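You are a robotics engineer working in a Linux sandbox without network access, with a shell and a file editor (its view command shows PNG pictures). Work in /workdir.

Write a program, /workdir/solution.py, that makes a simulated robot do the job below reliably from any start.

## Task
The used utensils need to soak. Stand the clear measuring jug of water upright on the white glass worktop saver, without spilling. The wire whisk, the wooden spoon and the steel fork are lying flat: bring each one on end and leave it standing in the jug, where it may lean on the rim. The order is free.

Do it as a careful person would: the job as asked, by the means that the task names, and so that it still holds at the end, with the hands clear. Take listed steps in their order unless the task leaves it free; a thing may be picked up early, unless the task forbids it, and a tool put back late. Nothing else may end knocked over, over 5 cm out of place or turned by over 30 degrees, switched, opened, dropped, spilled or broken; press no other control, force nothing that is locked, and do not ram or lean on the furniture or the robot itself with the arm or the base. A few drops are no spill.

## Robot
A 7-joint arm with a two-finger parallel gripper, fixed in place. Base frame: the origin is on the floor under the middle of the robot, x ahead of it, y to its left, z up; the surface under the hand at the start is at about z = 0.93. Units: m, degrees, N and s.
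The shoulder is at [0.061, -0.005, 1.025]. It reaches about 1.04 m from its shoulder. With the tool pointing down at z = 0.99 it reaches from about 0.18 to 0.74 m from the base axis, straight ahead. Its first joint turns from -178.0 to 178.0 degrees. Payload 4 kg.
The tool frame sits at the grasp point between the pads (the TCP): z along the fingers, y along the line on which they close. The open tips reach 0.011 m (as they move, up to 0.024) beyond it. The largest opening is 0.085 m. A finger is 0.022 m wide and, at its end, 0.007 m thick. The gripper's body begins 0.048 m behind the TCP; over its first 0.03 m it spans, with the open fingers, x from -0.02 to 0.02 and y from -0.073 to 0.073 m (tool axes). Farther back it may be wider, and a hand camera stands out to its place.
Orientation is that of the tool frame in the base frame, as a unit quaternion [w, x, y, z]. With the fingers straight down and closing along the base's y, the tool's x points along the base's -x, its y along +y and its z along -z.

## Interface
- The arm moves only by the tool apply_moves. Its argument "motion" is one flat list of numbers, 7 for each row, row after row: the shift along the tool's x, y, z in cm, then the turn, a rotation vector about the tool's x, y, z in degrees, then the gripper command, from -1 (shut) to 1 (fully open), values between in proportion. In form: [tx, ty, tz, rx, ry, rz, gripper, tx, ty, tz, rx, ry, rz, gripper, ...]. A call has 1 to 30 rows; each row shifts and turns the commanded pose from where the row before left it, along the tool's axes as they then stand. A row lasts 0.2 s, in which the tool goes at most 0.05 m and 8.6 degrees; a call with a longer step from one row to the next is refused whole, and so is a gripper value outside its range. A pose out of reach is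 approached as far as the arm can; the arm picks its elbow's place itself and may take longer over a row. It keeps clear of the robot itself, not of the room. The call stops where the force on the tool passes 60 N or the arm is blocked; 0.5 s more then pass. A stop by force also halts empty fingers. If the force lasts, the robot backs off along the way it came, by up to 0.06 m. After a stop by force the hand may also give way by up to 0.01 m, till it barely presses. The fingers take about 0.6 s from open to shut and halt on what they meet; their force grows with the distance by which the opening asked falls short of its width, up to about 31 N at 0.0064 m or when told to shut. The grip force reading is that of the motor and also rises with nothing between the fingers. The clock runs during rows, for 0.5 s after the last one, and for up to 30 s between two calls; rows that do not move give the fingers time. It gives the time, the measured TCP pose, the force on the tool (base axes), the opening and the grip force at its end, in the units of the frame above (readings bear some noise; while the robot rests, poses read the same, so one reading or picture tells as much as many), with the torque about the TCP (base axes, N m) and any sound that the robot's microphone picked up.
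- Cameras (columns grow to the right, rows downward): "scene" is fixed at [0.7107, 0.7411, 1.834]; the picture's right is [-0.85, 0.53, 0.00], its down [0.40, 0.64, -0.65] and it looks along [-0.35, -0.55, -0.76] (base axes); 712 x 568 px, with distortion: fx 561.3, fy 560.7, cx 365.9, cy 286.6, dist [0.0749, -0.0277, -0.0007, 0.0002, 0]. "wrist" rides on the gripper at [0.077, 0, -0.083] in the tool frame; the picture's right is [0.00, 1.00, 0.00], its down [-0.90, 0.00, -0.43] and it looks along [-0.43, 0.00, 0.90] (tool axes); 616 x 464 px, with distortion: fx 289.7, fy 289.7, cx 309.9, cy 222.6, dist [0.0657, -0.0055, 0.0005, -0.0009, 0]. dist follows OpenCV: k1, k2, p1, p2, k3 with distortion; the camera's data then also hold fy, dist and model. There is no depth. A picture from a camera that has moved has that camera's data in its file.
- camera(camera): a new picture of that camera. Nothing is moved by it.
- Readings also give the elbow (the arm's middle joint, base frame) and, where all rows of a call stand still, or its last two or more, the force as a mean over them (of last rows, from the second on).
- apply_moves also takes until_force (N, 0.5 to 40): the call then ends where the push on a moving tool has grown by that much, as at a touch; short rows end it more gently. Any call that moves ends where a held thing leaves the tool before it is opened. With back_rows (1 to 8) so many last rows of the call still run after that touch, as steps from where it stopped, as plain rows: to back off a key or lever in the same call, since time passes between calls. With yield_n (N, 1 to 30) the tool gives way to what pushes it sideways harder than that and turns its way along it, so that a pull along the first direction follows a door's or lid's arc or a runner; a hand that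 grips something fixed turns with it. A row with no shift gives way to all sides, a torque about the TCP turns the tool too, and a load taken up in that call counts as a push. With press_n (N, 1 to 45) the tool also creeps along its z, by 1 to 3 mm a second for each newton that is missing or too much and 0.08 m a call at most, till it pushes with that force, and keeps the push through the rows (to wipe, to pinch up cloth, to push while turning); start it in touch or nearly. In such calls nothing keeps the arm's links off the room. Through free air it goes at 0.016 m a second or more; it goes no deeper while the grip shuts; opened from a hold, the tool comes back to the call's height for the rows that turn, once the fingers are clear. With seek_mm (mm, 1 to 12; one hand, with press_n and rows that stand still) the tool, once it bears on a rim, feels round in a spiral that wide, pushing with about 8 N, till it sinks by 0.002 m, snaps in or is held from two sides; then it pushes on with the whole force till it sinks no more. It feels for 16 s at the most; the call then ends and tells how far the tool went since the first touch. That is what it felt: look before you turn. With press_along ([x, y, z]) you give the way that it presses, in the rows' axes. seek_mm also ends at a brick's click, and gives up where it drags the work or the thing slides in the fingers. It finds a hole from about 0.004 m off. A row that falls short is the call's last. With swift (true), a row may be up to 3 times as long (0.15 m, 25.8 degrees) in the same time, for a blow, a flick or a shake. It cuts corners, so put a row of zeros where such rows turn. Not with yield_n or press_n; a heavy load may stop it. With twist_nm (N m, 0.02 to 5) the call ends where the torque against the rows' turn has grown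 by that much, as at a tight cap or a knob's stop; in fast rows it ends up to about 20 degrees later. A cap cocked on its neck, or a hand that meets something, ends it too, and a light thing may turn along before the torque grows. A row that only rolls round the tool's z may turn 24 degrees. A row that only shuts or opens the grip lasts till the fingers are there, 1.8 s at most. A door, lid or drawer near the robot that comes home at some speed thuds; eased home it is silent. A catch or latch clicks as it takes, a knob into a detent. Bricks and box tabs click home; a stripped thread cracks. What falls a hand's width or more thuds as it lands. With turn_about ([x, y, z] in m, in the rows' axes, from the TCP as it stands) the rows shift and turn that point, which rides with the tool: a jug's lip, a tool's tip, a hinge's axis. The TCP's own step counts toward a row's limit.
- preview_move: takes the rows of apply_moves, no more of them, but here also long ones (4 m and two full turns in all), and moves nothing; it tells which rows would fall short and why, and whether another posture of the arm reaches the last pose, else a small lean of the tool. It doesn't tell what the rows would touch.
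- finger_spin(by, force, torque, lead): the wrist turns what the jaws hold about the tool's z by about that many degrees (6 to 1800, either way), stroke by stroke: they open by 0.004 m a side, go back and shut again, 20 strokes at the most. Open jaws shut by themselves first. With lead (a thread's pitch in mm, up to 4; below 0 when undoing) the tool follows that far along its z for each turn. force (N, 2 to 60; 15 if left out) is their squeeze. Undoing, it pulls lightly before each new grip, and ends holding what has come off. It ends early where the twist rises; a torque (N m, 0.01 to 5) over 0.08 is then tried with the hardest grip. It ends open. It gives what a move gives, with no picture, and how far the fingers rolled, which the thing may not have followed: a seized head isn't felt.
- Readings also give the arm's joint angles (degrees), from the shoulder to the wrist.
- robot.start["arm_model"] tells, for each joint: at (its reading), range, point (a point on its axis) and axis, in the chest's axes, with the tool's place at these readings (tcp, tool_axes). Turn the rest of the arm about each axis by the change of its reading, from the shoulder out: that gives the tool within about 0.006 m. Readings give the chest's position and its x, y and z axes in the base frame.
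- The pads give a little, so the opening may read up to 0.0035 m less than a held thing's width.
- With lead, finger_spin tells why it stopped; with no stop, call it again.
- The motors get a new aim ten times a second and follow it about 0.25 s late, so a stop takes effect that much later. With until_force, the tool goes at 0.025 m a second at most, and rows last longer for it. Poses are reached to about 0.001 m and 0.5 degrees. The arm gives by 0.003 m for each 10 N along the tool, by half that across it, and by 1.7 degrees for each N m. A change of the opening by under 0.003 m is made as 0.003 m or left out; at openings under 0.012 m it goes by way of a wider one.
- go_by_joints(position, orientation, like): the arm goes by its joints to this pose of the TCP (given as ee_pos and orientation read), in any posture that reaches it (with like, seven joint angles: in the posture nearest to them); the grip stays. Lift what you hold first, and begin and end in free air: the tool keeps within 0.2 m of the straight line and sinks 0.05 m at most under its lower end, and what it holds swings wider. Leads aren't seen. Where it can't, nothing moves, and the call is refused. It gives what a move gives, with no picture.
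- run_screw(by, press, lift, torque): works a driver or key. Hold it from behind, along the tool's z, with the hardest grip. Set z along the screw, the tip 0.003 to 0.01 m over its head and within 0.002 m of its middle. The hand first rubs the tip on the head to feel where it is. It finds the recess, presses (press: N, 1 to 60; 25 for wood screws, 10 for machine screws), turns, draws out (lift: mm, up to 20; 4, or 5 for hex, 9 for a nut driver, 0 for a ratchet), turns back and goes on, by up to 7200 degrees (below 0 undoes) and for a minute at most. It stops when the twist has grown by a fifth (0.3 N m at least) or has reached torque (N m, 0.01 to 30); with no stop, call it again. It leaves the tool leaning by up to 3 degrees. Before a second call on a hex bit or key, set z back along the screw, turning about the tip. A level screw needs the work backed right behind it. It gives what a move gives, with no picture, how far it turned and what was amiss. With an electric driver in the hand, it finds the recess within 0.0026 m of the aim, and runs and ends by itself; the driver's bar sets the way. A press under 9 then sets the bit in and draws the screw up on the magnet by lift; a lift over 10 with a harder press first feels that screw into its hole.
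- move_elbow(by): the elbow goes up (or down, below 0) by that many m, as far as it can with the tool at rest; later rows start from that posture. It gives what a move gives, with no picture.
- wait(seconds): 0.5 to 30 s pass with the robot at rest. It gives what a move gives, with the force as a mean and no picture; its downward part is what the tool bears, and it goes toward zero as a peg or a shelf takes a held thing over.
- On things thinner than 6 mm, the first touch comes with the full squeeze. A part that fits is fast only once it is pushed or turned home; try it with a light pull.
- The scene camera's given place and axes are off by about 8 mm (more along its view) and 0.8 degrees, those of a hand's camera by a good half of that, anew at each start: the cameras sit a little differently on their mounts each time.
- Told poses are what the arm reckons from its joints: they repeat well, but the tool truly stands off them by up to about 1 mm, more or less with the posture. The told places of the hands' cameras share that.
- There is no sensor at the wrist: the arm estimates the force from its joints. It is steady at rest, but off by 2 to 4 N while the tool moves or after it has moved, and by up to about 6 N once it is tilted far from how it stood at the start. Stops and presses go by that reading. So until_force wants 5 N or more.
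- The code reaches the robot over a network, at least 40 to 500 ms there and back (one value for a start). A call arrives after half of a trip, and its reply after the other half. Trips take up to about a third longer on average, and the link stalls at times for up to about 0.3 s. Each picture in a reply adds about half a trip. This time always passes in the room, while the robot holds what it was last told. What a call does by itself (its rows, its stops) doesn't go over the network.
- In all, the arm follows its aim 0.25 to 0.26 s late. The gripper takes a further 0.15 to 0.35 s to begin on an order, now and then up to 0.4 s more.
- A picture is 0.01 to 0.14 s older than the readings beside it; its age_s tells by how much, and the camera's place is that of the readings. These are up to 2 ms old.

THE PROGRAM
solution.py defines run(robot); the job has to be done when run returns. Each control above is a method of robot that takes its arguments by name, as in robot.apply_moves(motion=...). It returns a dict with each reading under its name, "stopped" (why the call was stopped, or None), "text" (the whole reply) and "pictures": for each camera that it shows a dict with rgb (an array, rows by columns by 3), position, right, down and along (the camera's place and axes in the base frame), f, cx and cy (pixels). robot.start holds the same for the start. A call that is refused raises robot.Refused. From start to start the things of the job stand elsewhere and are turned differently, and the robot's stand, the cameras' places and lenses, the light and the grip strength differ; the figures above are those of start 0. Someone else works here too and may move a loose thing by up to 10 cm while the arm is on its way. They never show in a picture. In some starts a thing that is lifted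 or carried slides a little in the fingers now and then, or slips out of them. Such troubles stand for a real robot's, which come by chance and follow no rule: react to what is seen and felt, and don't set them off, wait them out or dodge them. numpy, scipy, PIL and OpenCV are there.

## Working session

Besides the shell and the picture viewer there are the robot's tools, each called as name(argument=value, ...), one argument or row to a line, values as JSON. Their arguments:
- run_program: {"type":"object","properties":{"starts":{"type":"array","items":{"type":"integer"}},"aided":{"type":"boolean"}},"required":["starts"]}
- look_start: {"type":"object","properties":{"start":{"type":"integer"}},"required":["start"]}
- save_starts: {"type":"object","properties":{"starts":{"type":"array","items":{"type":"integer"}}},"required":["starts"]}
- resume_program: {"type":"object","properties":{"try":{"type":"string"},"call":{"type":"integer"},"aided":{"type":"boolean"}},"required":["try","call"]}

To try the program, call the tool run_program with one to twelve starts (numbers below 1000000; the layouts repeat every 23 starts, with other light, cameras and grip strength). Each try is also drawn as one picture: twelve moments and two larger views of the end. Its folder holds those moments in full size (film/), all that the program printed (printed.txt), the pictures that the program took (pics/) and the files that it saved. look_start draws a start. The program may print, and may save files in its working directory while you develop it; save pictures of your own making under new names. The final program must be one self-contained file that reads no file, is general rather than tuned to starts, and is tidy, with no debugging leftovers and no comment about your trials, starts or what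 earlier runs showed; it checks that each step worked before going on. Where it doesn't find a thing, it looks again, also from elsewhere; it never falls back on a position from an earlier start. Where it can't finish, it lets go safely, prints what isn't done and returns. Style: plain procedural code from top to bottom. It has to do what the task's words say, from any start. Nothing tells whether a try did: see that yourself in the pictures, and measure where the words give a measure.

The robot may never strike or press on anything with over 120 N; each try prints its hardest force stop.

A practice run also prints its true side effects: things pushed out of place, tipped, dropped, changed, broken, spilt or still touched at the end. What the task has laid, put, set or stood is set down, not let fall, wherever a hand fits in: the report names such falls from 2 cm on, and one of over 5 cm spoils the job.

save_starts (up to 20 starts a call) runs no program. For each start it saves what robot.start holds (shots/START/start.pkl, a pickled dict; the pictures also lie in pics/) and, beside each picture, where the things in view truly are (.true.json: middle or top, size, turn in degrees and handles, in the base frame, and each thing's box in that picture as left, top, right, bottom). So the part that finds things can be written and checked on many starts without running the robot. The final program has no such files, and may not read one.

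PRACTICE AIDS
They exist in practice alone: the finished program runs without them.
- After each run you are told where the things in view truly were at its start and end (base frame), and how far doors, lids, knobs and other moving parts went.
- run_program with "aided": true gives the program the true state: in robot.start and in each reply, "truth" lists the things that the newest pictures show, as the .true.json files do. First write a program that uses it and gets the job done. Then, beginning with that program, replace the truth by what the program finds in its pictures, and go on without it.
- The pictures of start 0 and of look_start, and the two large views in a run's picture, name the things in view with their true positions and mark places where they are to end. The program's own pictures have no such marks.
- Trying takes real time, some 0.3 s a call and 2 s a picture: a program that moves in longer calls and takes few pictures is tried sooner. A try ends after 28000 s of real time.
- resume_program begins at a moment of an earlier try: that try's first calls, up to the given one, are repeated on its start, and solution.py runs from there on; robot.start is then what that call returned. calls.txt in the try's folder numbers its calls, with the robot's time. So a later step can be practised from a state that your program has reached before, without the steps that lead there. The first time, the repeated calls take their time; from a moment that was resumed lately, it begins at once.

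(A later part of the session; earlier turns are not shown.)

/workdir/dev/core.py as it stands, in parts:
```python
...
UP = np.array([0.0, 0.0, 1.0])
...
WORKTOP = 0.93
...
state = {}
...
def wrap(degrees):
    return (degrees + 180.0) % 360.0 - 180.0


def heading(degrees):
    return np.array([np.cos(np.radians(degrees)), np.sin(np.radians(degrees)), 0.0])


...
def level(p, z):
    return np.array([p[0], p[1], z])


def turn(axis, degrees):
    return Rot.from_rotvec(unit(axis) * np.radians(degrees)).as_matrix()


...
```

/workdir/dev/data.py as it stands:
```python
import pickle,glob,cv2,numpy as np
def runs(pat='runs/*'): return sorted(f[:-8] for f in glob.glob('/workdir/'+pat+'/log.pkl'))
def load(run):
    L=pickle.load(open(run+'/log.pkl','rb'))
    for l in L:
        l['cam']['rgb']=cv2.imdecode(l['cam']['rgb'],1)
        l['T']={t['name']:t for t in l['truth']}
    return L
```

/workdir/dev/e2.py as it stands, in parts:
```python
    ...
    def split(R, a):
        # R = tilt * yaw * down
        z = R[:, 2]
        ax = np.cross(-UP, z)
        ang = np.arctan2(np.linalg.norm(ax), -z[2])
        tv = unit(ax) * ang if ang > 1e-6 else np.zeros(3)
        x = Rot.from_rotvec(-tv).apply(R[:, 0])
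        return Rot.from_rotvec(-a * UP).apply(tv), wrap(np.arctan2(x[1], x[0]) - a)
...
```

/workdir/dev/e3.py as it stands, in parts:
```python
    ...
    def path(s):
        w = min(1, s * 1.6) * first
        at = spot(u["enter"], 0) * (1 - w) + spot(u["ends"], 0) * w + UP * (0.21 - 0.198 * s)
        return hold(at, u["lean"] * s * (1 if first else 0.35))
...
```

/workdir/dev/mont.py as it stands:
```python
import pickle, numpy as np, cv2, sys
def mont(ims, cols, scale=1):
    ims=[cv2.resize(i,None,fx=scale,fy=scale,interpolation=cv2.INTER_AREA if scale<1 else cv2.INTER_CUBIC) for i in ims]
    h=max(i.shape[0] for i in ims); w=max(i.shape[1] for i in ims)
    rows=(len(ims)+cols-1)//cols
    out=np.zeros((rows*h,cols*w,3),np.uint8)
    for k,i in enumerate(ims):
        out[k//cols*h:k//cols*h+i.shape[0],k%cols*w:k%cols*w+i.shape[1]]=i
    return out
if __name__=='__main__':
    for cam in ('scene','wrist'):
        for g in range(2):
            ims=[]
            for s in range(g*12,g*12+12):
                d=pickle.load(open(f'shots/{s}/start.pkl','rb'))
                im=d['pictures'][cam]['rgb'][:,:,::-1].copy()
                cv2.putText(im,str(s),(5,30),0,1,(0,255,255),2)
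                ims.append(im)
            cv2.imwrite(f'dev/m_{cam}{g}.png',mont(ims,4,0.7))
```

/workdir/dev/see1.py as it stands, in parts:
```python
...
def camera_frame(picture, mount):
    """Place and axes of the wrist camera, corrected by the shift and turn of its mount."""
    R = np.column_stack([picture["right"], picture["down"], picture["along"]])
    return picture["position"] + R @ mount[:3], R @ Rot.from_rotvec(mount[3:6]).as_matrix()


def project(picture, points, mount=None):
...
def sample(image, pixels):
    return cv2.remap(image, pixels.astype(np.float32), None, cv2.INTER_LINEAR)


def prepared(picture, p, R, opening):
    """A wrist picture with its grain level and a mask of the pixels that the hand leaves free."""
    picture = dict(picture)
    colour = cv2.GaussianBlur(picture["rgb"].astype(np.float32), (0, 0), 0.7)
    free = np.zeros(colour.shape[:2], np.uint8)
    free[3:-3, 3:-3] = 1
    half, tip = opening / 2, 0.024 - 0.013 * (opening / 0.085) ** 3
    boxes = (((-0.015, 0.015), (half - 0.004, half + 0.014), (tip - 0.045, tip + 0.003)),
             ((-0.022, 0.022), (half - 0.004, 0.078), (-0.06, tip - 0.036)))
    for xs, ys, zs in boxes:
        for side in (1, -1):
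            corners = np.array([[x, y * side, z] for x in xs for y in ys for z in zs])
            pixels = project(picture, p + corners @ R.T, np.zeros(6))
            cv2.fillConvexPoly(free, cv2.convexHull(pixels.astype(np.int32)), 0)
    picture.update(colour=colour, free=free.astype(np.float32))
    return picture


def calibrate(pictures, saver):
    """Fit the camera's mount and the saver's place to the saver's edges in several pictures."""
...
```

```bash
cd /workdir
cat > dev/shapes.py <<'E'


# ---------------------------------------------------------------- outlines of the things
# In a thing's own frame: x towards a utensil's head or the jug's handle, z up from its support.

def stroke(corners, weight):
    """Rows of point, tangent and weight along a line; a negative weight means that no edge belongs there."""
    corners = np.array(corners, float)
    run = np.r_[0, np.cumsum(np.linalg.norm(np.diff(corners, axis=0), axis=1))]
    at = np.linspace(0, run[-1], int(np.clip(run[-1] / 0.004, 3, 60)) + 1)
    points = np.column_stack([np.interp(at, run, c) for c in corners.T])
    steps = np.diff(points, axis=0)
    return np.column_stack([points[1:] - steps / 2, steps / np.linalg.norm(steps, axis=1, keepdims=True),
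                            np.full(len(steps), weight / len(steps))])


def outline(*halves):
    """A mirror-symmetric outline from the strokes of its left half."""
    left = np.vstack([stroke(corners, weight) for weight, corners in halves])
    rows = np.vstack([left, left * [1, -1, 1, 1, -1, 1, 1]])
    rows[:, 6] /= rows[rows[:, 6] > 0, 6].sum()
    return rows


def arc(x, a, b, z, start=0, end=180):
    return [(x + a * np.cos(t), b * np.sin(t), z) for t in np.radians(np.linspace(start, end, 25))]


OUTLINES = {
    "saver": outline(
        (4, [(0.15, 0, 0.007), (0.15, 0.2, 0.007)]),
        (4, [(-0.15, 0, 0.007), (-0.15, 0.2, 0.007)]),
        (6, [(-0.135, 0.215, 0.007), (0.135, 0.215, 0.007)])),
    "jug": outline(
        (6, arc(0, 0.0585, 0.0585, 0.145, 0, 144)),
        (1.5, [(-0.0473, 0.0344, 0.145), (-0.064, 0.017, 0.145), (-0.073, 0, 0.145)]),
        (1, [(0.062, 0.011, 0.135), (0.095, 0.011, 0.135)]),
        (5, arc(0, 0.05, 0.05, 0.066)),
        (2, arc(0, 0.045, 0.045, 0.004))),
    "spoon": outline(
        (6, [(-0.143, 0.0065, 0.0065), (0.063, 0.005, 0.0065)]),
        (1, arc(-0.143, 0.0065, 0.0065, 0.0065, 90, 180)),
        (4, arc(0.108, 0.042, 0.024, 0.012, 0, 165)),
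        (-1, [(-0.18, 0.0065, 0.0065), (-0.155, 0.0065, 0.0065)])),
    "fork": outline(
        (6, [(-0.095, 0.005, 0.004), (0.044, 0.005, 0.009)]),
        (0.7, [(-0.095, 0, 0.004), (-0.095, 0.005, 0.004)]),
        (0.7, [(0.044, 0.006, 0.009), (0.044, 0.012, 0.009)]),
        (2, [(0.045, 0.012, 0.008), (0.095, 0.0105, 0.004)]),
        (1, [(0.06, 0.0035, 0.006), (0.095, 0.0035, 0.004)]),
        (-1, [(-0.13, 0.005, 0.004), (-0.1, 0.005, 0.004)]),
        (-1, [(0.1, 0.007, 0.004), (0.125, 0.007, 0.004)]),
        (-1, [(0.0, 0.013, 0.008), (0.038, 0.013, 0.008)])),
    "whisk": outline(
        (5, [(-0.131, 0.01, 0.011), (-0.025, 0.01, 0.018)]),
        (1, [(-0.133, 0, 0.011), (-0.133, 0.009, 0.011)]),
        (3, [(-0.02, 0.005, 0.018), (0.04, 0.015, 0.022), (0.1, 0.027, 0.027)]),
        (2, arc(0.1, 0.0445, 0.027, 0.028, 0, 90)),
        (-1, [(-0.175, 0.01, 0.01), (-0.145, 0.01, 0.01)]))}
E
cat > dev/see2.py <<'E'


def edge_field(rgb, free):
    """For each pixel: how much of a sharp edge it is, as a vector at twice the edge's angle; and whether it is free."""
    tone = cv2.GaussianBlur(np.sqrt(rgb.astype(np.float32) + 4), (0, 0), 0.8)
    gx, gy = cv2.Sobel(tone, -1, 1, 0), cv2.Sobel(tone, -1, 0, 1)
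    xx, yy, xy = (gx * gx).sum(2), (gy * gy).sum(2), (gx * gy).sum(2)
    scale = cv2.GaussianBlur(xx + yy, (0, 0), 2.5) + FLOOR_K * np.median((xx + yy)[free > 0])
    return np.dstack([(yy - xx) / scale, -2 * xy / scale, np.ones_like(xx)]) * free[..., None]


def edge_match(pictures, points, tangents, blur):
    """How well the pictures show edges through these points along these tangents, and how many of them see each."""
    total = seen = 0
    for picture in pictures:
        pixels = project(picture, points)
        t = project(picture, points + tangents * 0.001) - pixels
        angle = 2 * np.arctan2(t[..., 1], t[..., 0])
        sigma = blur * picture["f"] / max(picture["position"][2] - points[..., 2].mean(), 0.1)
        field = sample(cv2.GaussianBlur(picture["field"], (0, 0), max(sigma, 0.3)), pixels)
        total = total + field[..., 0] * np.cos(angle) + field[..., 1] * np.sin(angle)
        seen = seen + field[..., 2]
    return total / np.maximum(seen, 1), seen


def placed(rows, places):
    """Points and tangents of an outline at each of several places (x, y, z, yaw)."""
    R = Rot.from_rotvec(np.radians(places[:, 3:]) * UP).as_matrix().transpose(0, 2, 1)
    return places[:, None, :3] + rows[:, :3] @ R, rows[:, 3:6] @ R


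def refine(name, pictures, place):
    """The best fit of a thing's outline near a place, and its score."""
    rows = OUTLINES[name]
    arm = np.abs(rows[:, 0]).max()
    grid = np.mgrid[-3:4, -2:3, -2:3].reshape(3, -1).T
    for step in (0.0025, 0.0012, 0.0005, 0.0002):
        moves = np.column_stack([grid[:, :2] @ turn(UP, place[3]).T[:2] * step, np.degrees(grid[:, 2] * step / arm)])
        match, seen = edge_match(pictures, *placed(rows, place + moves), step * 0.6)
        scores = match @ rows[:, 6]
        best = np.argmax(scores)
        place = place + moves[best]
    return place, scores[best], np.minimum(seen[best], 1) @ np.maximum(rows[:, 6], 0)


def candidates(name, pictures, low, high, z, count=8):
    """The places between two corners where a thing's outline roughly fits a plan of the pictures' edges."""
    rows, cell = OUTLINES[name], 0.003
    half = int(np.hypot(rows[:, 0], rows[:, 1]).max() / cell) + 2
    xs, ys = (np.arange(a - half * cell, b + half * cell, cell) for a, b in zip(low, high))
    band = np.round(rows[:, 2] / 0.04)
    plans = {}
    for b in set(band):
        points = np.stack(np.meshgrid(xs, ys, z + rows[band == b, 2].mean(), indexing="ij"), -1)[:, :, 0]
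        plans[b] = np.dstack([edge_match(pictures, points, heading(a), 0.002)[0] for a in (0, 45)]).astype(np.float32)
    found = []
    for yaw in range(0, 360, 3):
        points, tangents = (a[0] for a in placed(rows, np.array([[0, 0, 0, yaw]])))
        angle = 2 * np.arctan2(tangents[:, 1], tangents[:, 0])
        votes = np.column_stack([np.cos(angle), np.sin(angle)]) * rows[:, 6:]
        cells = np.round(points[:, :2] / cell).astype(int) + half
        scores = 0
        for b, plan in plans.items():
            template = np.zeros((2 * half + 1, 2 * half + 1, 2), np.float32)
            np.add.at(template, tuple(cells[band == b].T), votes[band == b])
            scores = scores + cv2.matchTemplate(plan, template, cv2.TM_CCORR)
        i, j = np.unravel_index(np.argmax(scores), scores.shape)
        found.append((scores[i, j], np.array([xs[i + half], ys[j + half], z, yaw])))
    places = []
    for score, place in sorted(found, key=lambda f: -f[0]):
        if all(np.linalg.norm(place[:2] - p[:2]) > 0.015 or abs(wrap(place[3] - p[3])) > 10 for p in places):
            places.append(place)
    return places[:count]
E
sed -i 's/picture.update(colour=colour, free=free.astype(np.float32))/picture.update(colour=colour, free=free.astype(np.float32), field=edge_field(picture["rgb"], free.astype(np.float32)))/' dev/see1.py
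cat > dev/env.py <<'E'
import sys,time; sys.path.insert(0,'/workdir/dev')
from data import *
from mont import mont
for f in ('core','shapes','see1','see2'): exec(open('/workdir/dev/%s.py'%f).read())
SAVER_HALF=np.array([.15,.215,0]); SIDE=.0035; FLOOR_K=3
N={'saver':'glass worktop saver','jug':'measuring jug','spoon':'wooden spoon','fork':'fork','whisk':'whisk'}
def true(T,n):
    t=T[N[n]]; c=np.array(t['centre'])-(0.0145*heading(t['yaw']) if n=='jug' else 0)
    return np.array([c[0],c[1],t['foot_top_z'][0],t['yaw']])
def err(p,t,n=''):
    d=turn(UP,-t[3])@level(p[:3]-t[:3],0); y=wrap(p[3]-t[3])
    if n=='saver': y=wrap(2*y)/2
    return '%5.1f %5.1f %5.1f'%(d[0]*1e3,d[1]*1e3,y)
def prep(l): return prepared(l['cam'],*l['pose'],l['opening'])
E
cat > dev/t3.py <<'E'
exec(open('/workdir/dev/env.py').read())
for run in runs():
    L=load(run); state['mount']=np.zeros(6)
    S=[l for l in L if l['tag']=='survey']; P=[prep(l) for l in S]; T={}
    for l in L[:5]: T.update(l['T'])
    print(run)
    for n in N:
        t0=time.time(); C=candidates(n,P,(-0.1,-0.7),(0.85,0.8),WORKTOP); t1=time.time()
        R=sorted([refine(n,P,c) for c in C],key=lambda r:-r[1]); t=true(T,n)
        far=[r[1] for r in R if np.linalg.norm(r[0][:2]-t[:2])>0.02]
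        near=[r[1] for r in R if np.linalg.norm(r[0][:2]-t[:2])<0.02 and abs(wrap(r[0][3]-t[3]))>20]
        print('  %6s'%n,err(R[0][0],t,n),'score %.2f seen %.2f'%R[0][1:],'next far %.2f near %.2f'%(max(far+[0]),max(near+[0])),'%.1fs %.1fs'%(t1-t0,time.time()-t1))
E
python3 dev/t3.py
```

```text
/workdir/runs/011_start14
   saver   9.4   4.2   0.2 score 1.16 seen 0.86 next far 0.85 near 1.16 1.5s 0.6s
     jug  -3.3  -3.3  -0.3 score 0.91 seen 1.00 next far 0.00 near 0.81 6.8s 0.5s
   spoon   0.1  -5.6  -0.3 score 1.92 seen 1.00 next far 0.99 near 0.00 1.3s 0.3s
    fork 186.5 -67.0 108.0 score 1.23 seen 1.00 next far 1.23 near 0.00 1.5s 0.3s
   whisk  -3.5  -6.2   1.4 score 1.10 seen 1.00 next far 1.09 near 0.00 2.5s 0.3s
/workdir/runs/016_start0
   saver 644.4 -896.8  89.1 score 1.19 seen 0.63 next far 1.19 near 1.14 1.4s 0.6s
     jug  -2.2  -3.8  -1.8 score 0.84 seen 0.90 next far 0.00 near 0.73 6.9s 0.5s
   spoon   7.1   2.5  -0.1 score 1.97 seen 1.00 next far 1.16 near 0.00 1.4s 0.4s
    fork -92.1 212.6   5.9 score 1.26 seen 1.00 next far 1.26 near 0.80 1.6s 0.4s
   whisk  -3.6  -7.6   0.1 score 1.00 seen 1.00 next far 0.87 near 0.69 2.5s 0.3s
/workdir/runs/016_start21
   saver   6.1   2.4  -0.4 score 1.95 seen 0.91 next far 1.31 near 1.95 1.6s 0.6s
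     jug 744.0 -522.8 -120.3 score 0.40 seen 1.00 next far 0.40 near 0.00 7.2s 0.5s
   spoon  -0.8  -3.1  -0.5 score 1.67 seen 1.00 next far 1.15 near 0.00 1.3s 0.4s
    fork  -1.8  -2.6   0.6 score 1.26 seen 1.00 next far 1.17 near 0.00 1.6s 0.4s
   whisk -123.7 645.1 -94.9 score 1.08 seen 0.90 next far 1.08 near 0.00 2.5s 0.3s
/workdir/runs/016_start9
   saver 654.2 -900.2  89.0 score 1.15 seen 0.62 next far 1.15 near 0.99 1.6s 0.5s
     jug   9.1  -0.1   3.0 score 0.96 seen 1.00 next far 0.00 near 0.89 6.9s 0.5s
   spoon -10.1  -5.0   1.1 score 1.50 seen 1.00 next far 1.05 near 0.00 1.2s 0.3s
    fork  -0.2 -13.5   0.1 score 1.58 seen 1.00 next far 1.20 near 1.03 1.5s 0.3s
   whisk   7.9   7.7   0.3 score 1.14 seen 1.00 next far 0.85 near 0.00 2.5s 0.3s
```

```bash
cd /workdir; python3 - <<'E'
s=open('dev/see2.py').read()
s=s.replace("""    return place, scores[best], np.minimum(seen[best], 1) @ np.maximum(rows[:, 6], 0)""","""    match, seen = edge_match(pictures, *placed(rows, place[None]), 0.0008)
    return place, np.tanh(match[0] * 1.2) @ rows[:, 6], np.minimum(seen[0], 1) @ np.maximum(rows[:, 6], 0)""")
open('dev/see2.py','w').write(s)
E
cat > dev/t3.py <<'E'
exec(open('/workdir/dev/env.py').read())
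for run in runs():
    L=load(run); T={}
    for l in L[:5]: T.update(l['T'])
    t=true(T,'saver'); P=[prep(l) for l in L if l['tag'] in('survey','calib')]
    state['mount']=calibrate(P,(t[:3],t[3]))[0][:6]
    P=P[:4]
    print(run)
    for n in list(N)[1:]:
        t0=time.time(); C=candidates(n,P,(-0.1,-0.7),(0.85,0.8),WORKTOP); t1=time.time()
        R=sorted([refine(n,P,c) for c in C],key=lambda r:-r[1]); t=true(T,n)
        far=[r for r in R if np.linalg.norm(r[0][:2]-t[:2])>0.02]+[(np.zeros(4),0)]
        near=[r[1] for r in R if np.linalg.norm(r[0][:2]-t[:2])<0.02 and abs(wrap(r[0][3]-t[3]))>20]
        print('  %6s'%n,err(R[0][0],t,n),'score %.2f seen %.2f'%R[0][1:],'next far %.2f near %.2f'%(far[0][1],max(near+[0])),far[0][0].round(2),'true %.2f'%refine(n,P,t)[1])
    for l in L:
        w=l['tag'].split()
        if l['which']=='wrist' and w[0] in('high','low','jug','after','staged'):
            n=w[-1] if w[0] in('high','low') else 'jug'
            if N[n] not in l['T']: continue
            t=true(l['T'],n); r=refine(n,[prep(l)],t+[.002,-.002,0,1])
            print('     %18s'%l['tag'],err(r[0],t),'score %.2f seen %.2f'%r[1:])
E
python3 dev/t3.py
```

```text
/workdir/runs/011_start14
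     jug   2.5  -1.9   0.4 score 0.59 seen 1.00 next far 0.00 near 0.50 [0. 0. 0. 0.] true 0.59
   spoon   0.5   0.8  -0.4 score 0.98 seen 1.00 next far 0.60 near 0.00 [ 0.58  0.13  0.93 19.67] true 0.98
    fork   0.8   0.9   0.6 score 0.85 seen 1.00 next far 0.68 near 0.54 [4.4000e-01 3.3000e-01 9.3000e-01 3.5454e+02] true 0.85
   whisk   3.3  -3.5   0.1 score 0.86 seen 1.00 next far 0.56 near 0.00 [ 0.3   0.34  0.93 89.24] true 0.86
                jug top   1.8  -2.7   0.6 score 0.57 seen 1.00
                jug low   2.3  -0.4  -0.1 score 0.45 seen 0.93
             jug placed  -0.4   0.4  -0.8 score 0.45 seen 1.00
              high fork  -1.4   1.0   0.4 score 0.87 seen 1.00
               low fork  -3.0   1.6   0.3 score 0.75 seen 0.90
              high fork   2.9   1.1   0.4 score 0.77 seen 1.00
               low fork   8.6   1.3  -0.2 score 0.69 seen 1.00
            staged fork   0.3  -6.1  -4.4 score 0.17 seen 0.34
             after fork  -2.5   0.7   1.8 score 0.37 seen 1.00
      high wooden spoon   0.9   1.9  -0.3 score 0.97 seen 1.00
       low wooden spoon   0.1   1.3  -0.4 score 0.70 seen 0.80
     staged wooden spoon  13.2  -6.3   3.6 score 0.09 seen 0.09
     after wooden spoon  -1.8  -0.0   0.3 score 0.32 seen 1.00
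             high whisk   3.7  -1.8   1.0 score 0.75 seen 1.00
              low whisk   4.6  -0.5   1.4 score 0.49 seen 0.72
           staged whisk  -3.7  -2.1   0.1 score 0.02 seen 0.03
            after whisk  -3.8  -0.6   6.3 score 0.30 seen 1.00
/workdir/runs/016_start0
     jug   3.1  -0.7   0.1 score 0.59 seen 0.91 next far 0.00 near 0.51 [0. 0. 0. 0.] true 0.59
   spoon   1.7   1.2   0.5 score 0.94 seen 1.00 next far 0.65 near 0.00 [2.400e-01 9.000e-02 9.300e-01 9.184e+01] true 0.94
    fork  -2.0  -1.9  -0.3 score 0.76 seen 1.00 next far 0.61 near 0.51 [ 0.36  0.32  0.93 -0.45] true 0.76
   whisk  -0.5  -1.5   1.0 score 0.82 seen 1.00 next far 0.50 near 0.53 [6.0000e-02 2.6000e-01 9.3000e-01 1.8008e+02] true 0.82
                jug top  -1.7   0.6  -0.4 score 0.56 seen 1.00
                jug low   1.6  -0.0  -2.6 score 0.47 seen 0.87
             jug placed  -1.1  -0.8  -0.7 score 0.52 seen 1.00
      high wooden spoon   0.9   1.4   0.4 score 0.93 seen 1.00
       low wooden spoon  -2.4   2.2   0.5 score 0.56 seen 0.64
      high wooden spoon   0.9   1.8   0.5 score 0.92 seen 1.00
       low wooden spoon   1.0   1.8   0.3 score 0.71 seen 0.88
     staged wooden spoon  -1.5  -5.4  -2.3 score 0.03 seen 0.05
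     after wooden spoon  -1.5  -0.8  -0.7 score 0.46 seen 1.00
              high fork  -0.5  -0.1   0.3 score 0.84 seen 1.00
               low fork  -1.1   0.4   0.2 score 0.81 seen 1.00
            staged fork  -7.0   4.6  -4.4 score 0.08 seen 0.29
             after fork  -1.7  -0.8  -0.1 score 0.48 seen 1.00
             high whisk   3.1  -0.5   0.7 score 0.77 seen 1.00
              low whisk   4.2  -0.1   1.3 score 0.58 seen 0.76
           staged whisk -12.7 -11.4  -4.4 score 0.00 seen 0.00
            after whisk  -1.3  -1.0   0.7 score 0.36 seen 1.00
/workdir/runs/016_start21
     jug 289.2 -444.4 -63.9 score 0.27 seen 1.00 next far 0.27 near 0.00 [ 0.37  0.11  0.93 57.12] true 0.13
   spoon  -1.6   1.3   0.0 score 0.97 seen 1.00 next far 0.58 near 0.00 [ 3.9000e-01 -1.5000e-01  9.3000e-01  3.1842e+02] true 0.97
    fork  -2.8   1.5   1.0 score 0.78 seen 1.00 next far 0.68 near 0.00 [ 4.8000e-01 -6.0000e-02  9.3000e-01  3.0824e+02] true 0.78
   whisk  -2.2  -0.5   1.2 score 0.71 seen 1.00 next far 0.58 near 0.00 [  0.74   0.4    0.93 222.25] true 0.71
                jug top  -0.3   2.1   2.8 score 0.58 seen 1.00
                jug low  -1.0   0.6  -0.5 score 0.46 seen 0.87
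             jug placed  -1.1   0.9   0.8 score 0.49 seen 1.00
      high wooden spoon  -1.9   1.6  -0.2 score 0.94 seen 1.00
       low wooden spoon  -1.7   0.9  -0.4 score 0.72 seen 0.85
     staged wooden spoon   1.4  -1.6   3.8 score 0.08 seen 0.10
     after wooden spoon  -1.7   1.3   0.7 score 0.48 seen 1.00
              high fork  -1.7   0.7  -0.2 score 0.85 seen 1.00
               low fork  -1.2   0.6   0.1 score 0.77 seen 1.00
            staged fork  -5.7   4.2   0.8 score 0.13 seen 0.34
             after fork  -3.2  -0.4   1.0 score 0.47 seen 1.00
             high whisk   1.5  -0.1   1.0 score 0.70 seen 1.00
              low whisk   1.3  -0.8   0.7 score 0.49 seen 0.75
           staged whisk   4.7 -10.4   3.5 score 0.03 seen 0.06
            after whisk  -3.4  -1.4   0.8 score 0.42 seen 1.00
/workdir/runs/016_start9
     jug   2.5  -0.1   0.4 score 0.64 seen 1.00 next far 0.00 near 0.52 [0. 0. 0. 0.] true 0.63
   spoon   0.1   0.1   0.2 score 0.98 seen 1.00 next far 0.67 near 0.00 [0.42 0.12 0.93 1.71] true 0.98
    fork   0.0  -0.5  -0.2 score 0.83 seen 1.00 next far 0.58 near 0.55 [  0.49   0.36   0.93 228.18] true 0.83
   whisk   1.4  -2.8   0.4 score 0.70 seen 1.00 next far 0.50 near 0.00 [7.0000e-02 2.5000e-01 9.3000e-01 1.8025e+02] true 0.70
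                jug top   1.6  -0.1   0.1 score 0.60 seen 1.00
                jug low   1.9  -0.1   2.4 score 0.45 seen 0.93
             jug placed  -2.9   0.7  -1.8 score 0.53 seen 1.00
      high wooden spoon   0.2   0.8   0.1 score 0.93 seen 1.00
       low wooden spoon  -2.8   3.6  -0.4 score 0.42 seen 0.66
      high wooden spoon   0.3   0.5   0.2 score 0.91 seen 1.00
       low wooden spoon   0.8   0.3  -0.0 score 0.63 seen 0.92
     staged wooden spoon  -7.9  -6.5   4.1 score 0.04 seen 0.06
     after wooden spoon  -1.5   2.0   1.0 score 0.46 seen 1.00
              high fork   0.1   0.6   0.5 score 0.88 seen 1.00
               low fork  -2.1   1.0   0.6 score 0.63 seen 0.85
              high fork  -0.4   0.7  -0.3 score 0.86 seen 1.00
               low fork  -2.4   1.1   0.1 score 0.66 seen 1.00
             after fork  -1.0   2.2   0.9 score 0.44 seen 1.00
              high fork   0.4   0.5  -0.4 score 0.73 seen 1.00
               low fork  -2.8   0.7  -0.2 score 0.80 seen 1.00
            staged fork  -7.0   3.1  -1.7 score 0.07 seen 0.31
             after fork  -1.7   1.9   0.8 score 0.45 seen 1.00
             high whisk   3.1  -2.0   1.2 score 0.73 seen 1.00
              low whisk   3.2  -1.3  -0.1 score 0.44 seen 0.78
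           staged whisk  -5.0 -11.6  -1.3 score 0.00 seen 0.00
            after whisk  -1.8   1.4   0.3 score 0.37 seen 1.00
```

```bash
cd /workdir; cat > dev/t4.py <<'E'
exec(open('/workdir/dev/env.py').read())
L=load(sys.argv[1]); T={}
for l in L[:5]: T.update(l['T'])
t=true(T,'saver'); P=[prep(l) for l in L if l['tag'] in('survey','calib')]
state['mount']=calibrate(P,(t[:3],t[3]))[0][:6]
ims=[]
for k in map(int,sys.argv[2].split(',')):
    l=L[k]; p=prep(l); im=p['rgb'][:,:,::-1].copy(); im[p['free']==0,2]=90
    im=cv2.resize(im,None,fx=2,fy=2,interpolation=cv2.INTER_CUBIC)
    for n in list(N)[1:]:
        if N[n] in l['T']:
            for q,w in zip(project(p,placed(OUTLINES[n],true(l['T'],n)[None])[0][0]),OUTLINES[n][:,6]):
                if w>0: cv2.circle(im,tuple((q*2+.5).round().astype(int)),1,(0,255,0),-1)
    ims.append(im)
cv2.imwrite('dev/a.png',mont(ims,2,float(sys.argv[3])))
E
python3 dev/t4.py runs/016_start9 19,37,45,47 0.7
```

```text
(no output)
```

View /workdir/dev/a.png

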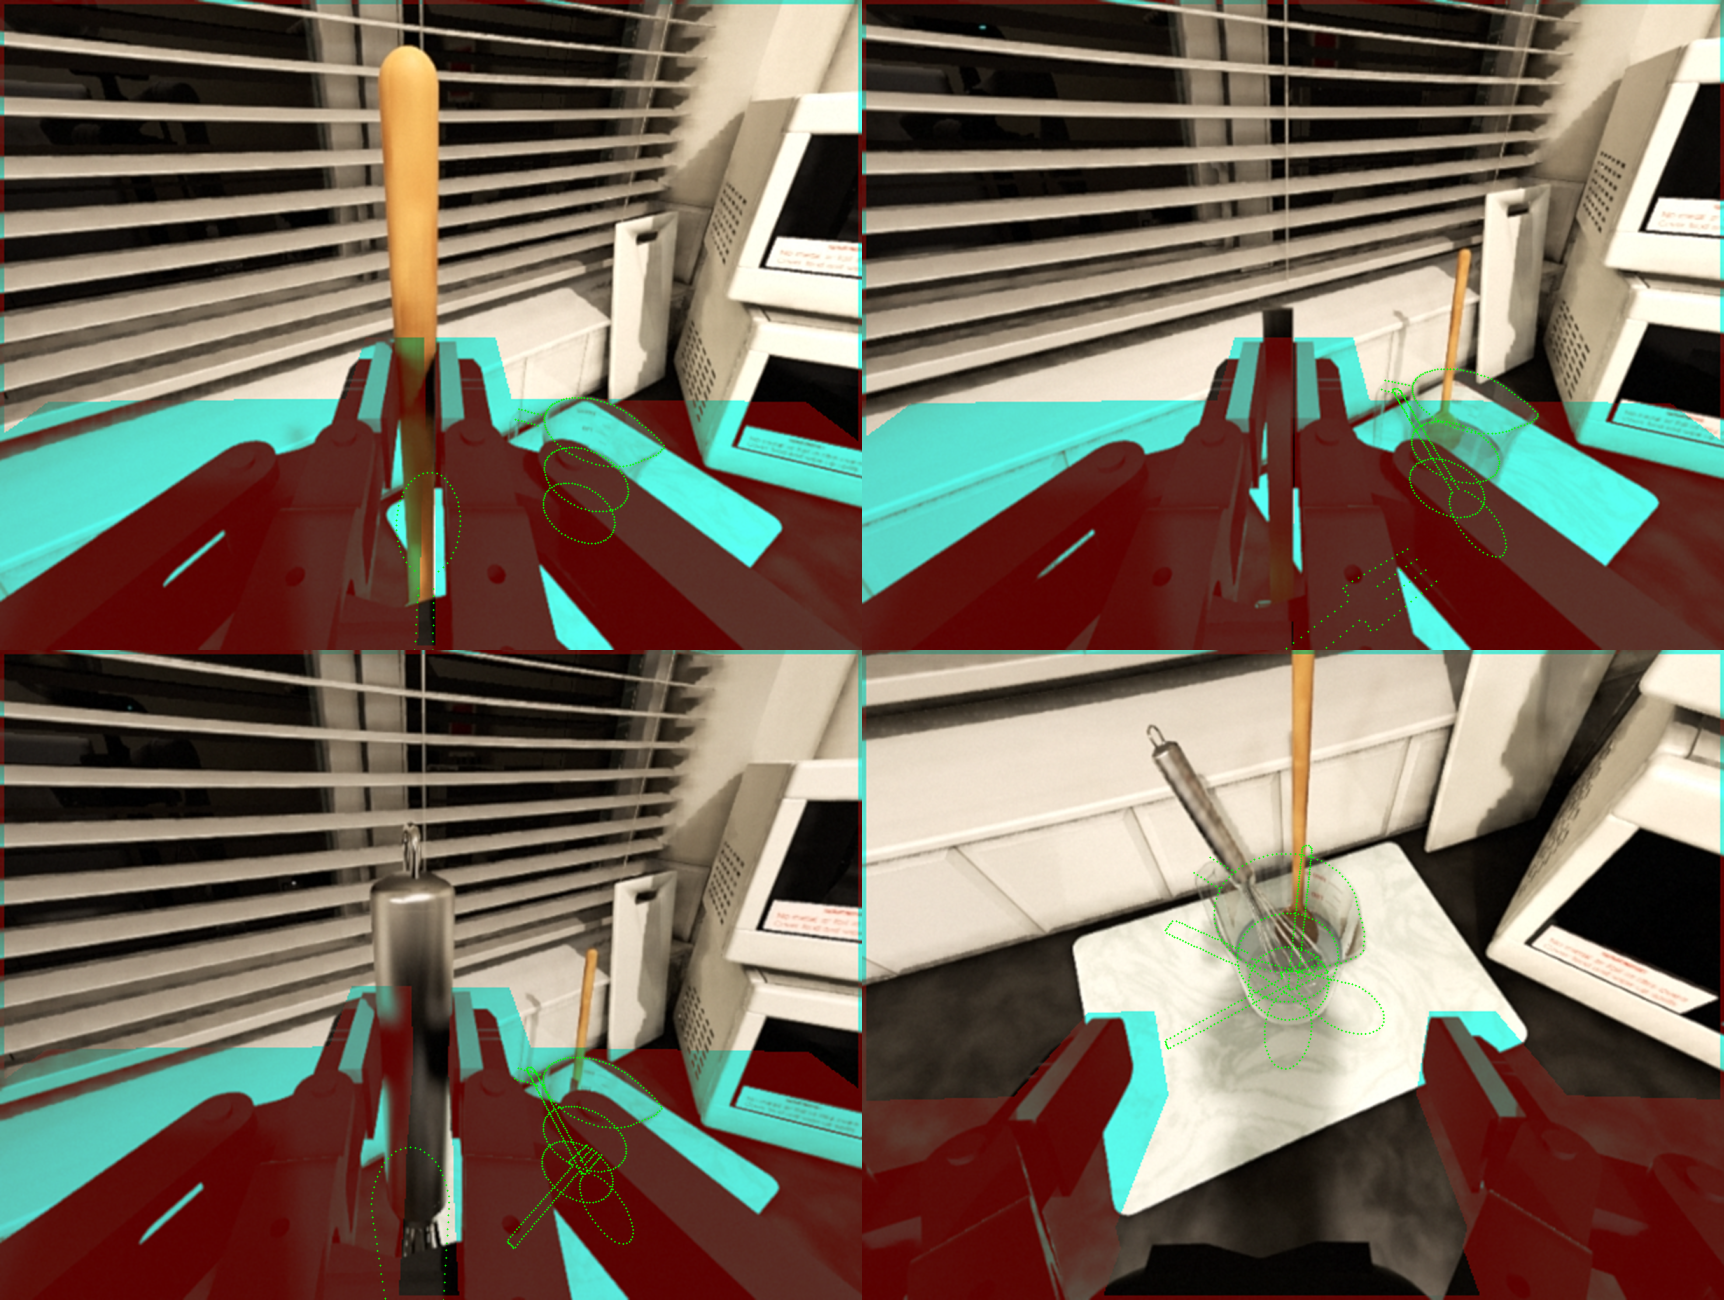

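```bash
cd /workdir; cat > dev/t5.py <<'E'
exec(open('/workdir/dev/env.py').read())
name=sys.argv[1]; ims=[]
for run in runs(sys.argv[2] if len(sys.argv)>2 else 'runs/016*'):
    L=load(run); T={}
    for l in L[:5]: T.update(l['T'])
    t=true(T,'saver'); P=[prep(l) for l in L if l['tag'] in('survey','calib')]
    state['mount']=calibrate(P,(t[:3],t[3]))[0][:6]
    for tag in (('high','low') if name!='jug' else ('top','low','placed')):
        l=[l for l in L if l['tag']==(tag+' '+N[name] if name!='jug' else 'jug '+tag)][-1]
        p=prep(l); t=true(l['T'],name); f=refine(name,[p],t)[0]
        q=project(p,placed(OUTLINES[name],f[None])[0][0])[OUTLINES[name][:,6]>0]
        c=(q.min(0)+q.max(0))/2; W,H=(300,900) if name!='jug' else (600,600); s=min(H/(np.ptp(q[:,1])+40),W/(np.ptp(q[:,0])+20))
        M=np.array([[s,0,W/2-s*c[0]],[0,s,H/2-s*c[1]]])
        im=cv2.warpAffine((255*(p['rgb'][:,:,::-1]/255)**.7).astype(np.uint8),M,(W,H),flags=cv2.INTER_CUBIC)
        for x in q: cv2.circle(im,tuple((M@[*x,1]).round().astype(int)),1,(0,255,0),-1)
        ims.append(im)
cv2.imwrite('dev/a.png',mont(ims,6 if name!='jug' else 3,1))
E
python3 dev/t5.py whisk; cp dev/a.png dev/b.png; python3 dev/t5.py fork; python3 -c "
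import cv2,numpy as np
cv2.imwrite('dev/a.png',np.vstack([cv2.imread('dev/a.png'),cv2.imread('dev/b.png')]))"
```

```text
(no output)
```

View /workdir/dev/a.png

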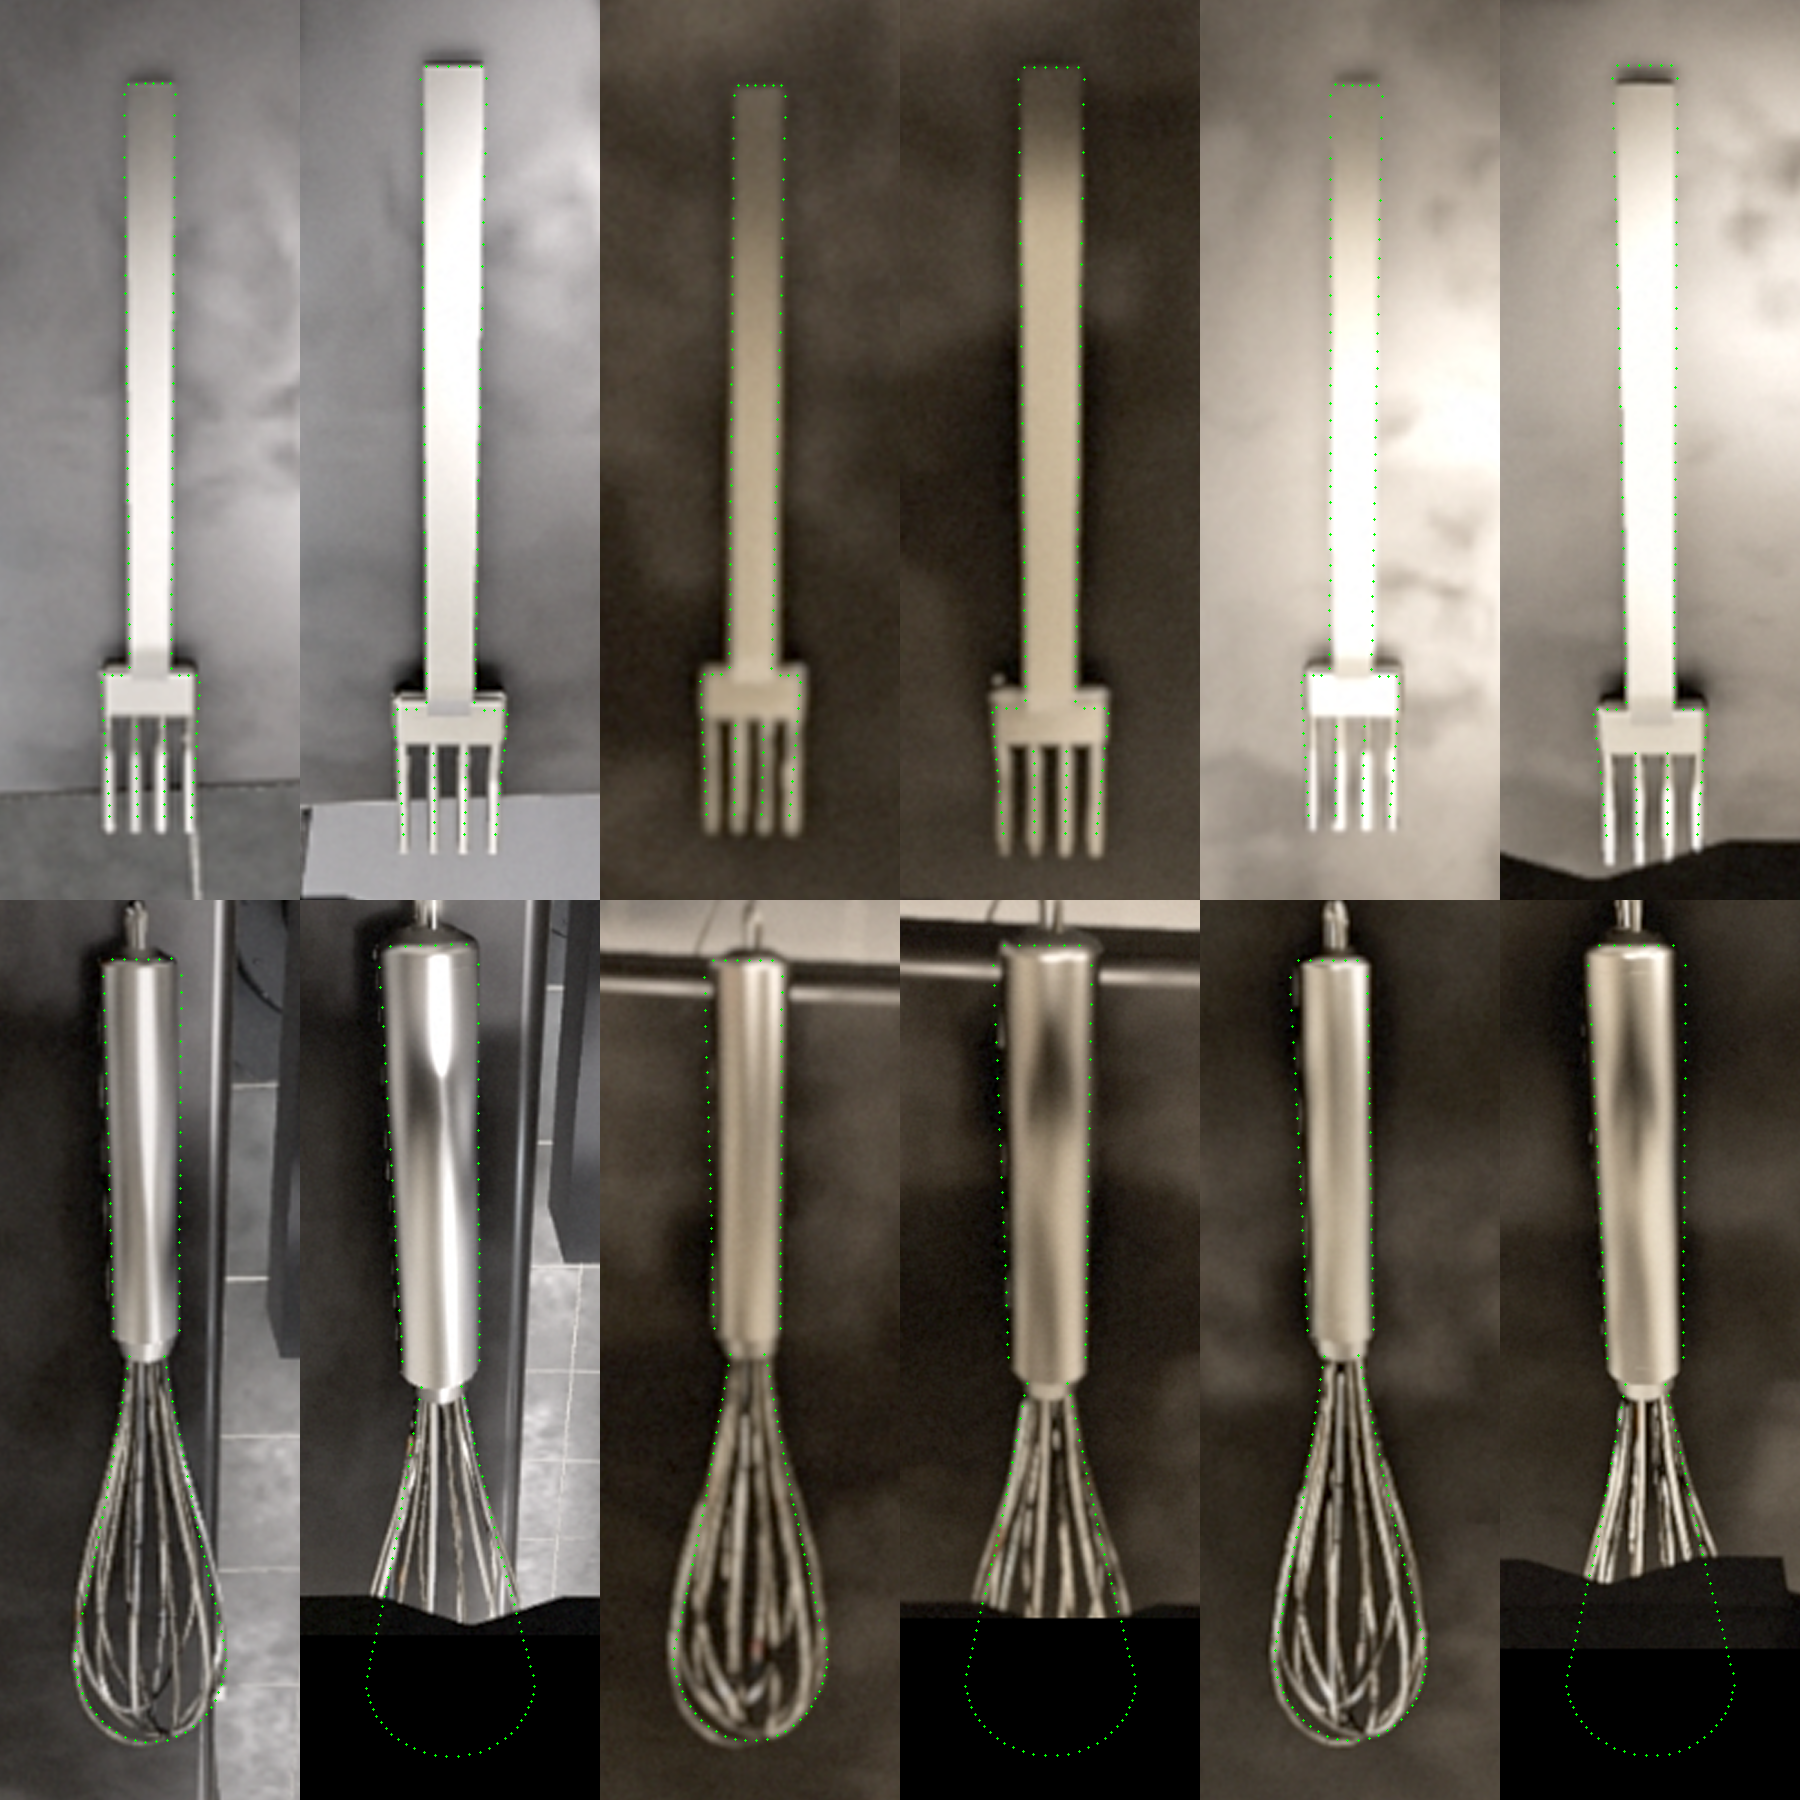

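```bash
cd /workdir; python3 - <<'E'
s=open('dev/see1.py').read()
s=s.replace("""             ((-0.022, 0.022), (half - 0.004, 0.078), (-0.06, tip - 0.036)))""","""             ((-0.022, 0.022), (half - 0.004, 0.078), (-0.06, tip - 0.036)),
             ((0.0, 0.036), (0.0, 0.04), (-0.07, -0.062)))""")
open('dev/see1.py','w').write(s)
E
cat > dev/t6.py <<'E'
exec(open('/workdir/dev/env.py').read())
MODELS={
'fork':(dict(x0=-95,z0=4,w=5,xn=44,zn=8,xb=58,zb=8,wb=12,xt=95,zt=5,wt=10.5,wi=3.5,zm=6),lambda p:outline(
        (6, [(p.x0, p.w, p.z0), (p.xn, p.w, p.zn)]),
        (0.7, [(p.x0, 0, p.z0), (p.x0, p.w, p.z0)]),
        (0.7, [(p.xn, .006, p.zn), (p.xn, p.wb, p.zn)]),
        (0.7, [(p.xb, 0, p.zb), (p.xb, .009, p.zb)]),
        (0.5, [(p.xt, 0.002, p.zt), (p.xt, .011, p.zt)]),
        (2, [(p.xn, p.wb, p.zn), (p.xb, p.wb, p.zb),(p.xt, p.wt, p.zt)]),
        (1, [(p.xb, p.wi, p.zb), (p.xt, p.wi, p.zt)]))),
'whisk':(dict(x0=-130,z0=11,w=9,xn=-23,zn=18,w0=5,w1=17,w2=27,xc=100,a=44,zc=27),lambda p:outline(
        (5, [(p.x0, p.w, p.z0), (p.xn, p.w, p.zn)]),
        (1, [(p.x0, 0, p.z0+.004), (p.x0, p.w*.9, p.z0)]),
        (1, [(p.xn, 0, p.zn+.004), (p.xn, p.w*.9, p.zn)]),
        (3, [(-0.02, p.w0, p.zn), (0.04, p.w1, (p.zn+p.zc)/2), (p.xc, p.w2, p.zc)]),
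        (2, arc(p.xc, p.a, p.w2, p.zc, 0, 90)))),
'spoon':(dict(x0=-143,z0=6.5,w0=6.5,w1=5,z1=6.5,xc=108,a=42,b=24,zc=12),lambda p:outline(
        (6, [(p.x0, p.w0, p.z0), (0.063, p.w1, p.z1)]),
        (1, arc(p.x0, p.w0, p.w0, p.z0, 90, 180)),
        (4, arc(p.xc, p.a, p.b, p.zc, 0, 165)))),
'jug':(dict(r=58.5,z=145,sx=-64,sy=17,st=-73,sz=145,hw=11,hz=135,hx=95,rw=50,zw=66,rb=45,zb=4),lambda p:outline(
        (6, arc(0, p.r, p.r, p.z, 0, 144)),
        (1.5, [(-0.809*p.r, 0.588*p.r, p.z), (p.sx, p.sy, p.sz), (p.st, 0, p.sz)]),
        (1, [(0.062, p.hw, p.hz), (p.hx, p.hw, p.hz)]),
        (5, arc(0, p.rw, p.rw, p.zw)),
        (2, arc(0, p.rb, p.rb, p.zb))))}
from types import SimpleNamespace as NS
name=sys.argv[1]; par,make=MODELS[name]
G=[]
for run in runs(sys.argv[2] if len(sys.argv)>2 else 'runs/*'):
    L=load(run); T={}
    for l in L[:5]: T.update(l['T'])
    t=true(T,'saver'); P=[prep(l) for l in L if l['tag'] in('survey','calib')]
    m=calibrate(P,(t[:3],t[3]))[0][:6]
    groups={}
    for l in L:
        if l['which']=='wrist' and N[name] in l['T'] and l['tag'].split()[0] in('survey','calib','high','low','jug') and l['T'][N[name]]['tilt']<5:
            groups.setdefault(tuple(true(l['T'],name).round(3)),[]).append(prep(l))
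    for t,ps in groups.items():
        for p in ps: p['field']=cv2.GaussianBlur(p['field'],(0,0),.8)
        G.append([m,np.array(t),np.array(t),ps])
cv2.GaussianBlur=lambda a,*b:a
def build(par): return make(NS(**{k:v/1000 for k,v in par.items()}))
def total(par):
    rows=build(par); s=0
    for m,t,f,ps in G:
        state['mount']=m
        for p in ps: s+=edge_match([p],*placed(rows,f[None]),0)[0][0]@rows[:,6]
    return s
for it in range(5):
    OUTLINES[name]=build(par)
    for g in G: state['mount']=g[0]; g[2]=refine(name,g[3],g[2])[0]
    for k in par:
        ds=[0,-.5,.5,-1,1,-2,2,-3,3,-5,5]
        par[k]+=max(ds,key=lambda d:total({**par,k:par[k]+d})-abs(d)*.01)
    print(round(total(par),2),par)
for m,t,f,ps in G: print(err(f,t),len(ps))
E
(for n in fork whisk; do OMP_NUM_THREADS=1 python3 dev/t6.py $n | tail -12; done > /tmp/a.txt &  for n in spoon jug; do OMP_NUM_THREADS=1 python3 dev/t6.py $n | tail -12; done > /tmp/b.txt; wait); cat /tmp/a.txt /tmp/b.txt | awk '/\{/{l=$0;next} {if(l){print l;l=""} print}'
```

```text
33.7 {'x0': -95, 'z0': 4.5, 'w': 5, 'xn': 41.5, 'zn': 11.5, 'xb': 58.0, 'zb': 6.5, 'wb': 11.5, 'xt': 95.5, 'zt': 7.0, 'wt': 11.5, 'wi': 11.5, 'zm': 6}
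  0.2   1.0   0.2 12
  7.1   1.2  -0.1 2
 -1.1   0.0   0.2 16
 -1.4   0.9   0.3 14
  0.4   0.7   0.4 16
 -0.2   1.1   0.1 2
  0.3   0.9  -0.1 2
25.77 {'x0': -130, 'z0': 12, 'w': 9, 'xn': -18, 'zn': 20, 'w0': 4, 'w1': 16.5, 'w2': 26.0, 'xc': 100.0, 'a': 44.5, 'zc': 31}
  0.6  -1.6   0.6 18
  0.2  -1.0   1.1 18
 -2.2   0.0   0.7 16
 -0.6  -1.2   0.8 22
39.91 {'x0': -143, 'z0': 7.5, 'w0': 6.5, 'w1': 5.5, 'z1': 8.5, 'xc': 109.0, 'a': 44.0, 'b': 25.0, 'zc': 8.5}
  0.2   1.2  -0.4 16
  0.8   1.2   0.3 11
  1.3   1.8   0.3 3
 -1.6   1.0  -0.4 12
  0.1   0.3   0.0 11
 -2.6   5.3   0.1 1
  1.0   0.7   0.1 2
24.3 {'r': 59.0, 'z': 145, 'sx': -63.5, 'sy': 16.0, 'st': -73, 'sz': 145, 'hw': 11, 'hz': 134, 'hx': 87, 'rw': 52.5, 'zw': 69, 'rb': 51, 'zb': 9.5}
  1.3  -0.9  -0.2 9
 -0.7  -0.6  -1.6 9
 -0.3  -1.5   1.0 9
 -0.1   0.1  -1.2 9
 -1.6  -0.7  -0.4 9
 -1.5  -0.4   1.0 7
  0.1  -0.7   1.1 9
 -1.6   0.4  -1.5 13<string>:13: RuntimeWarning: invalid value encountered in divide
```

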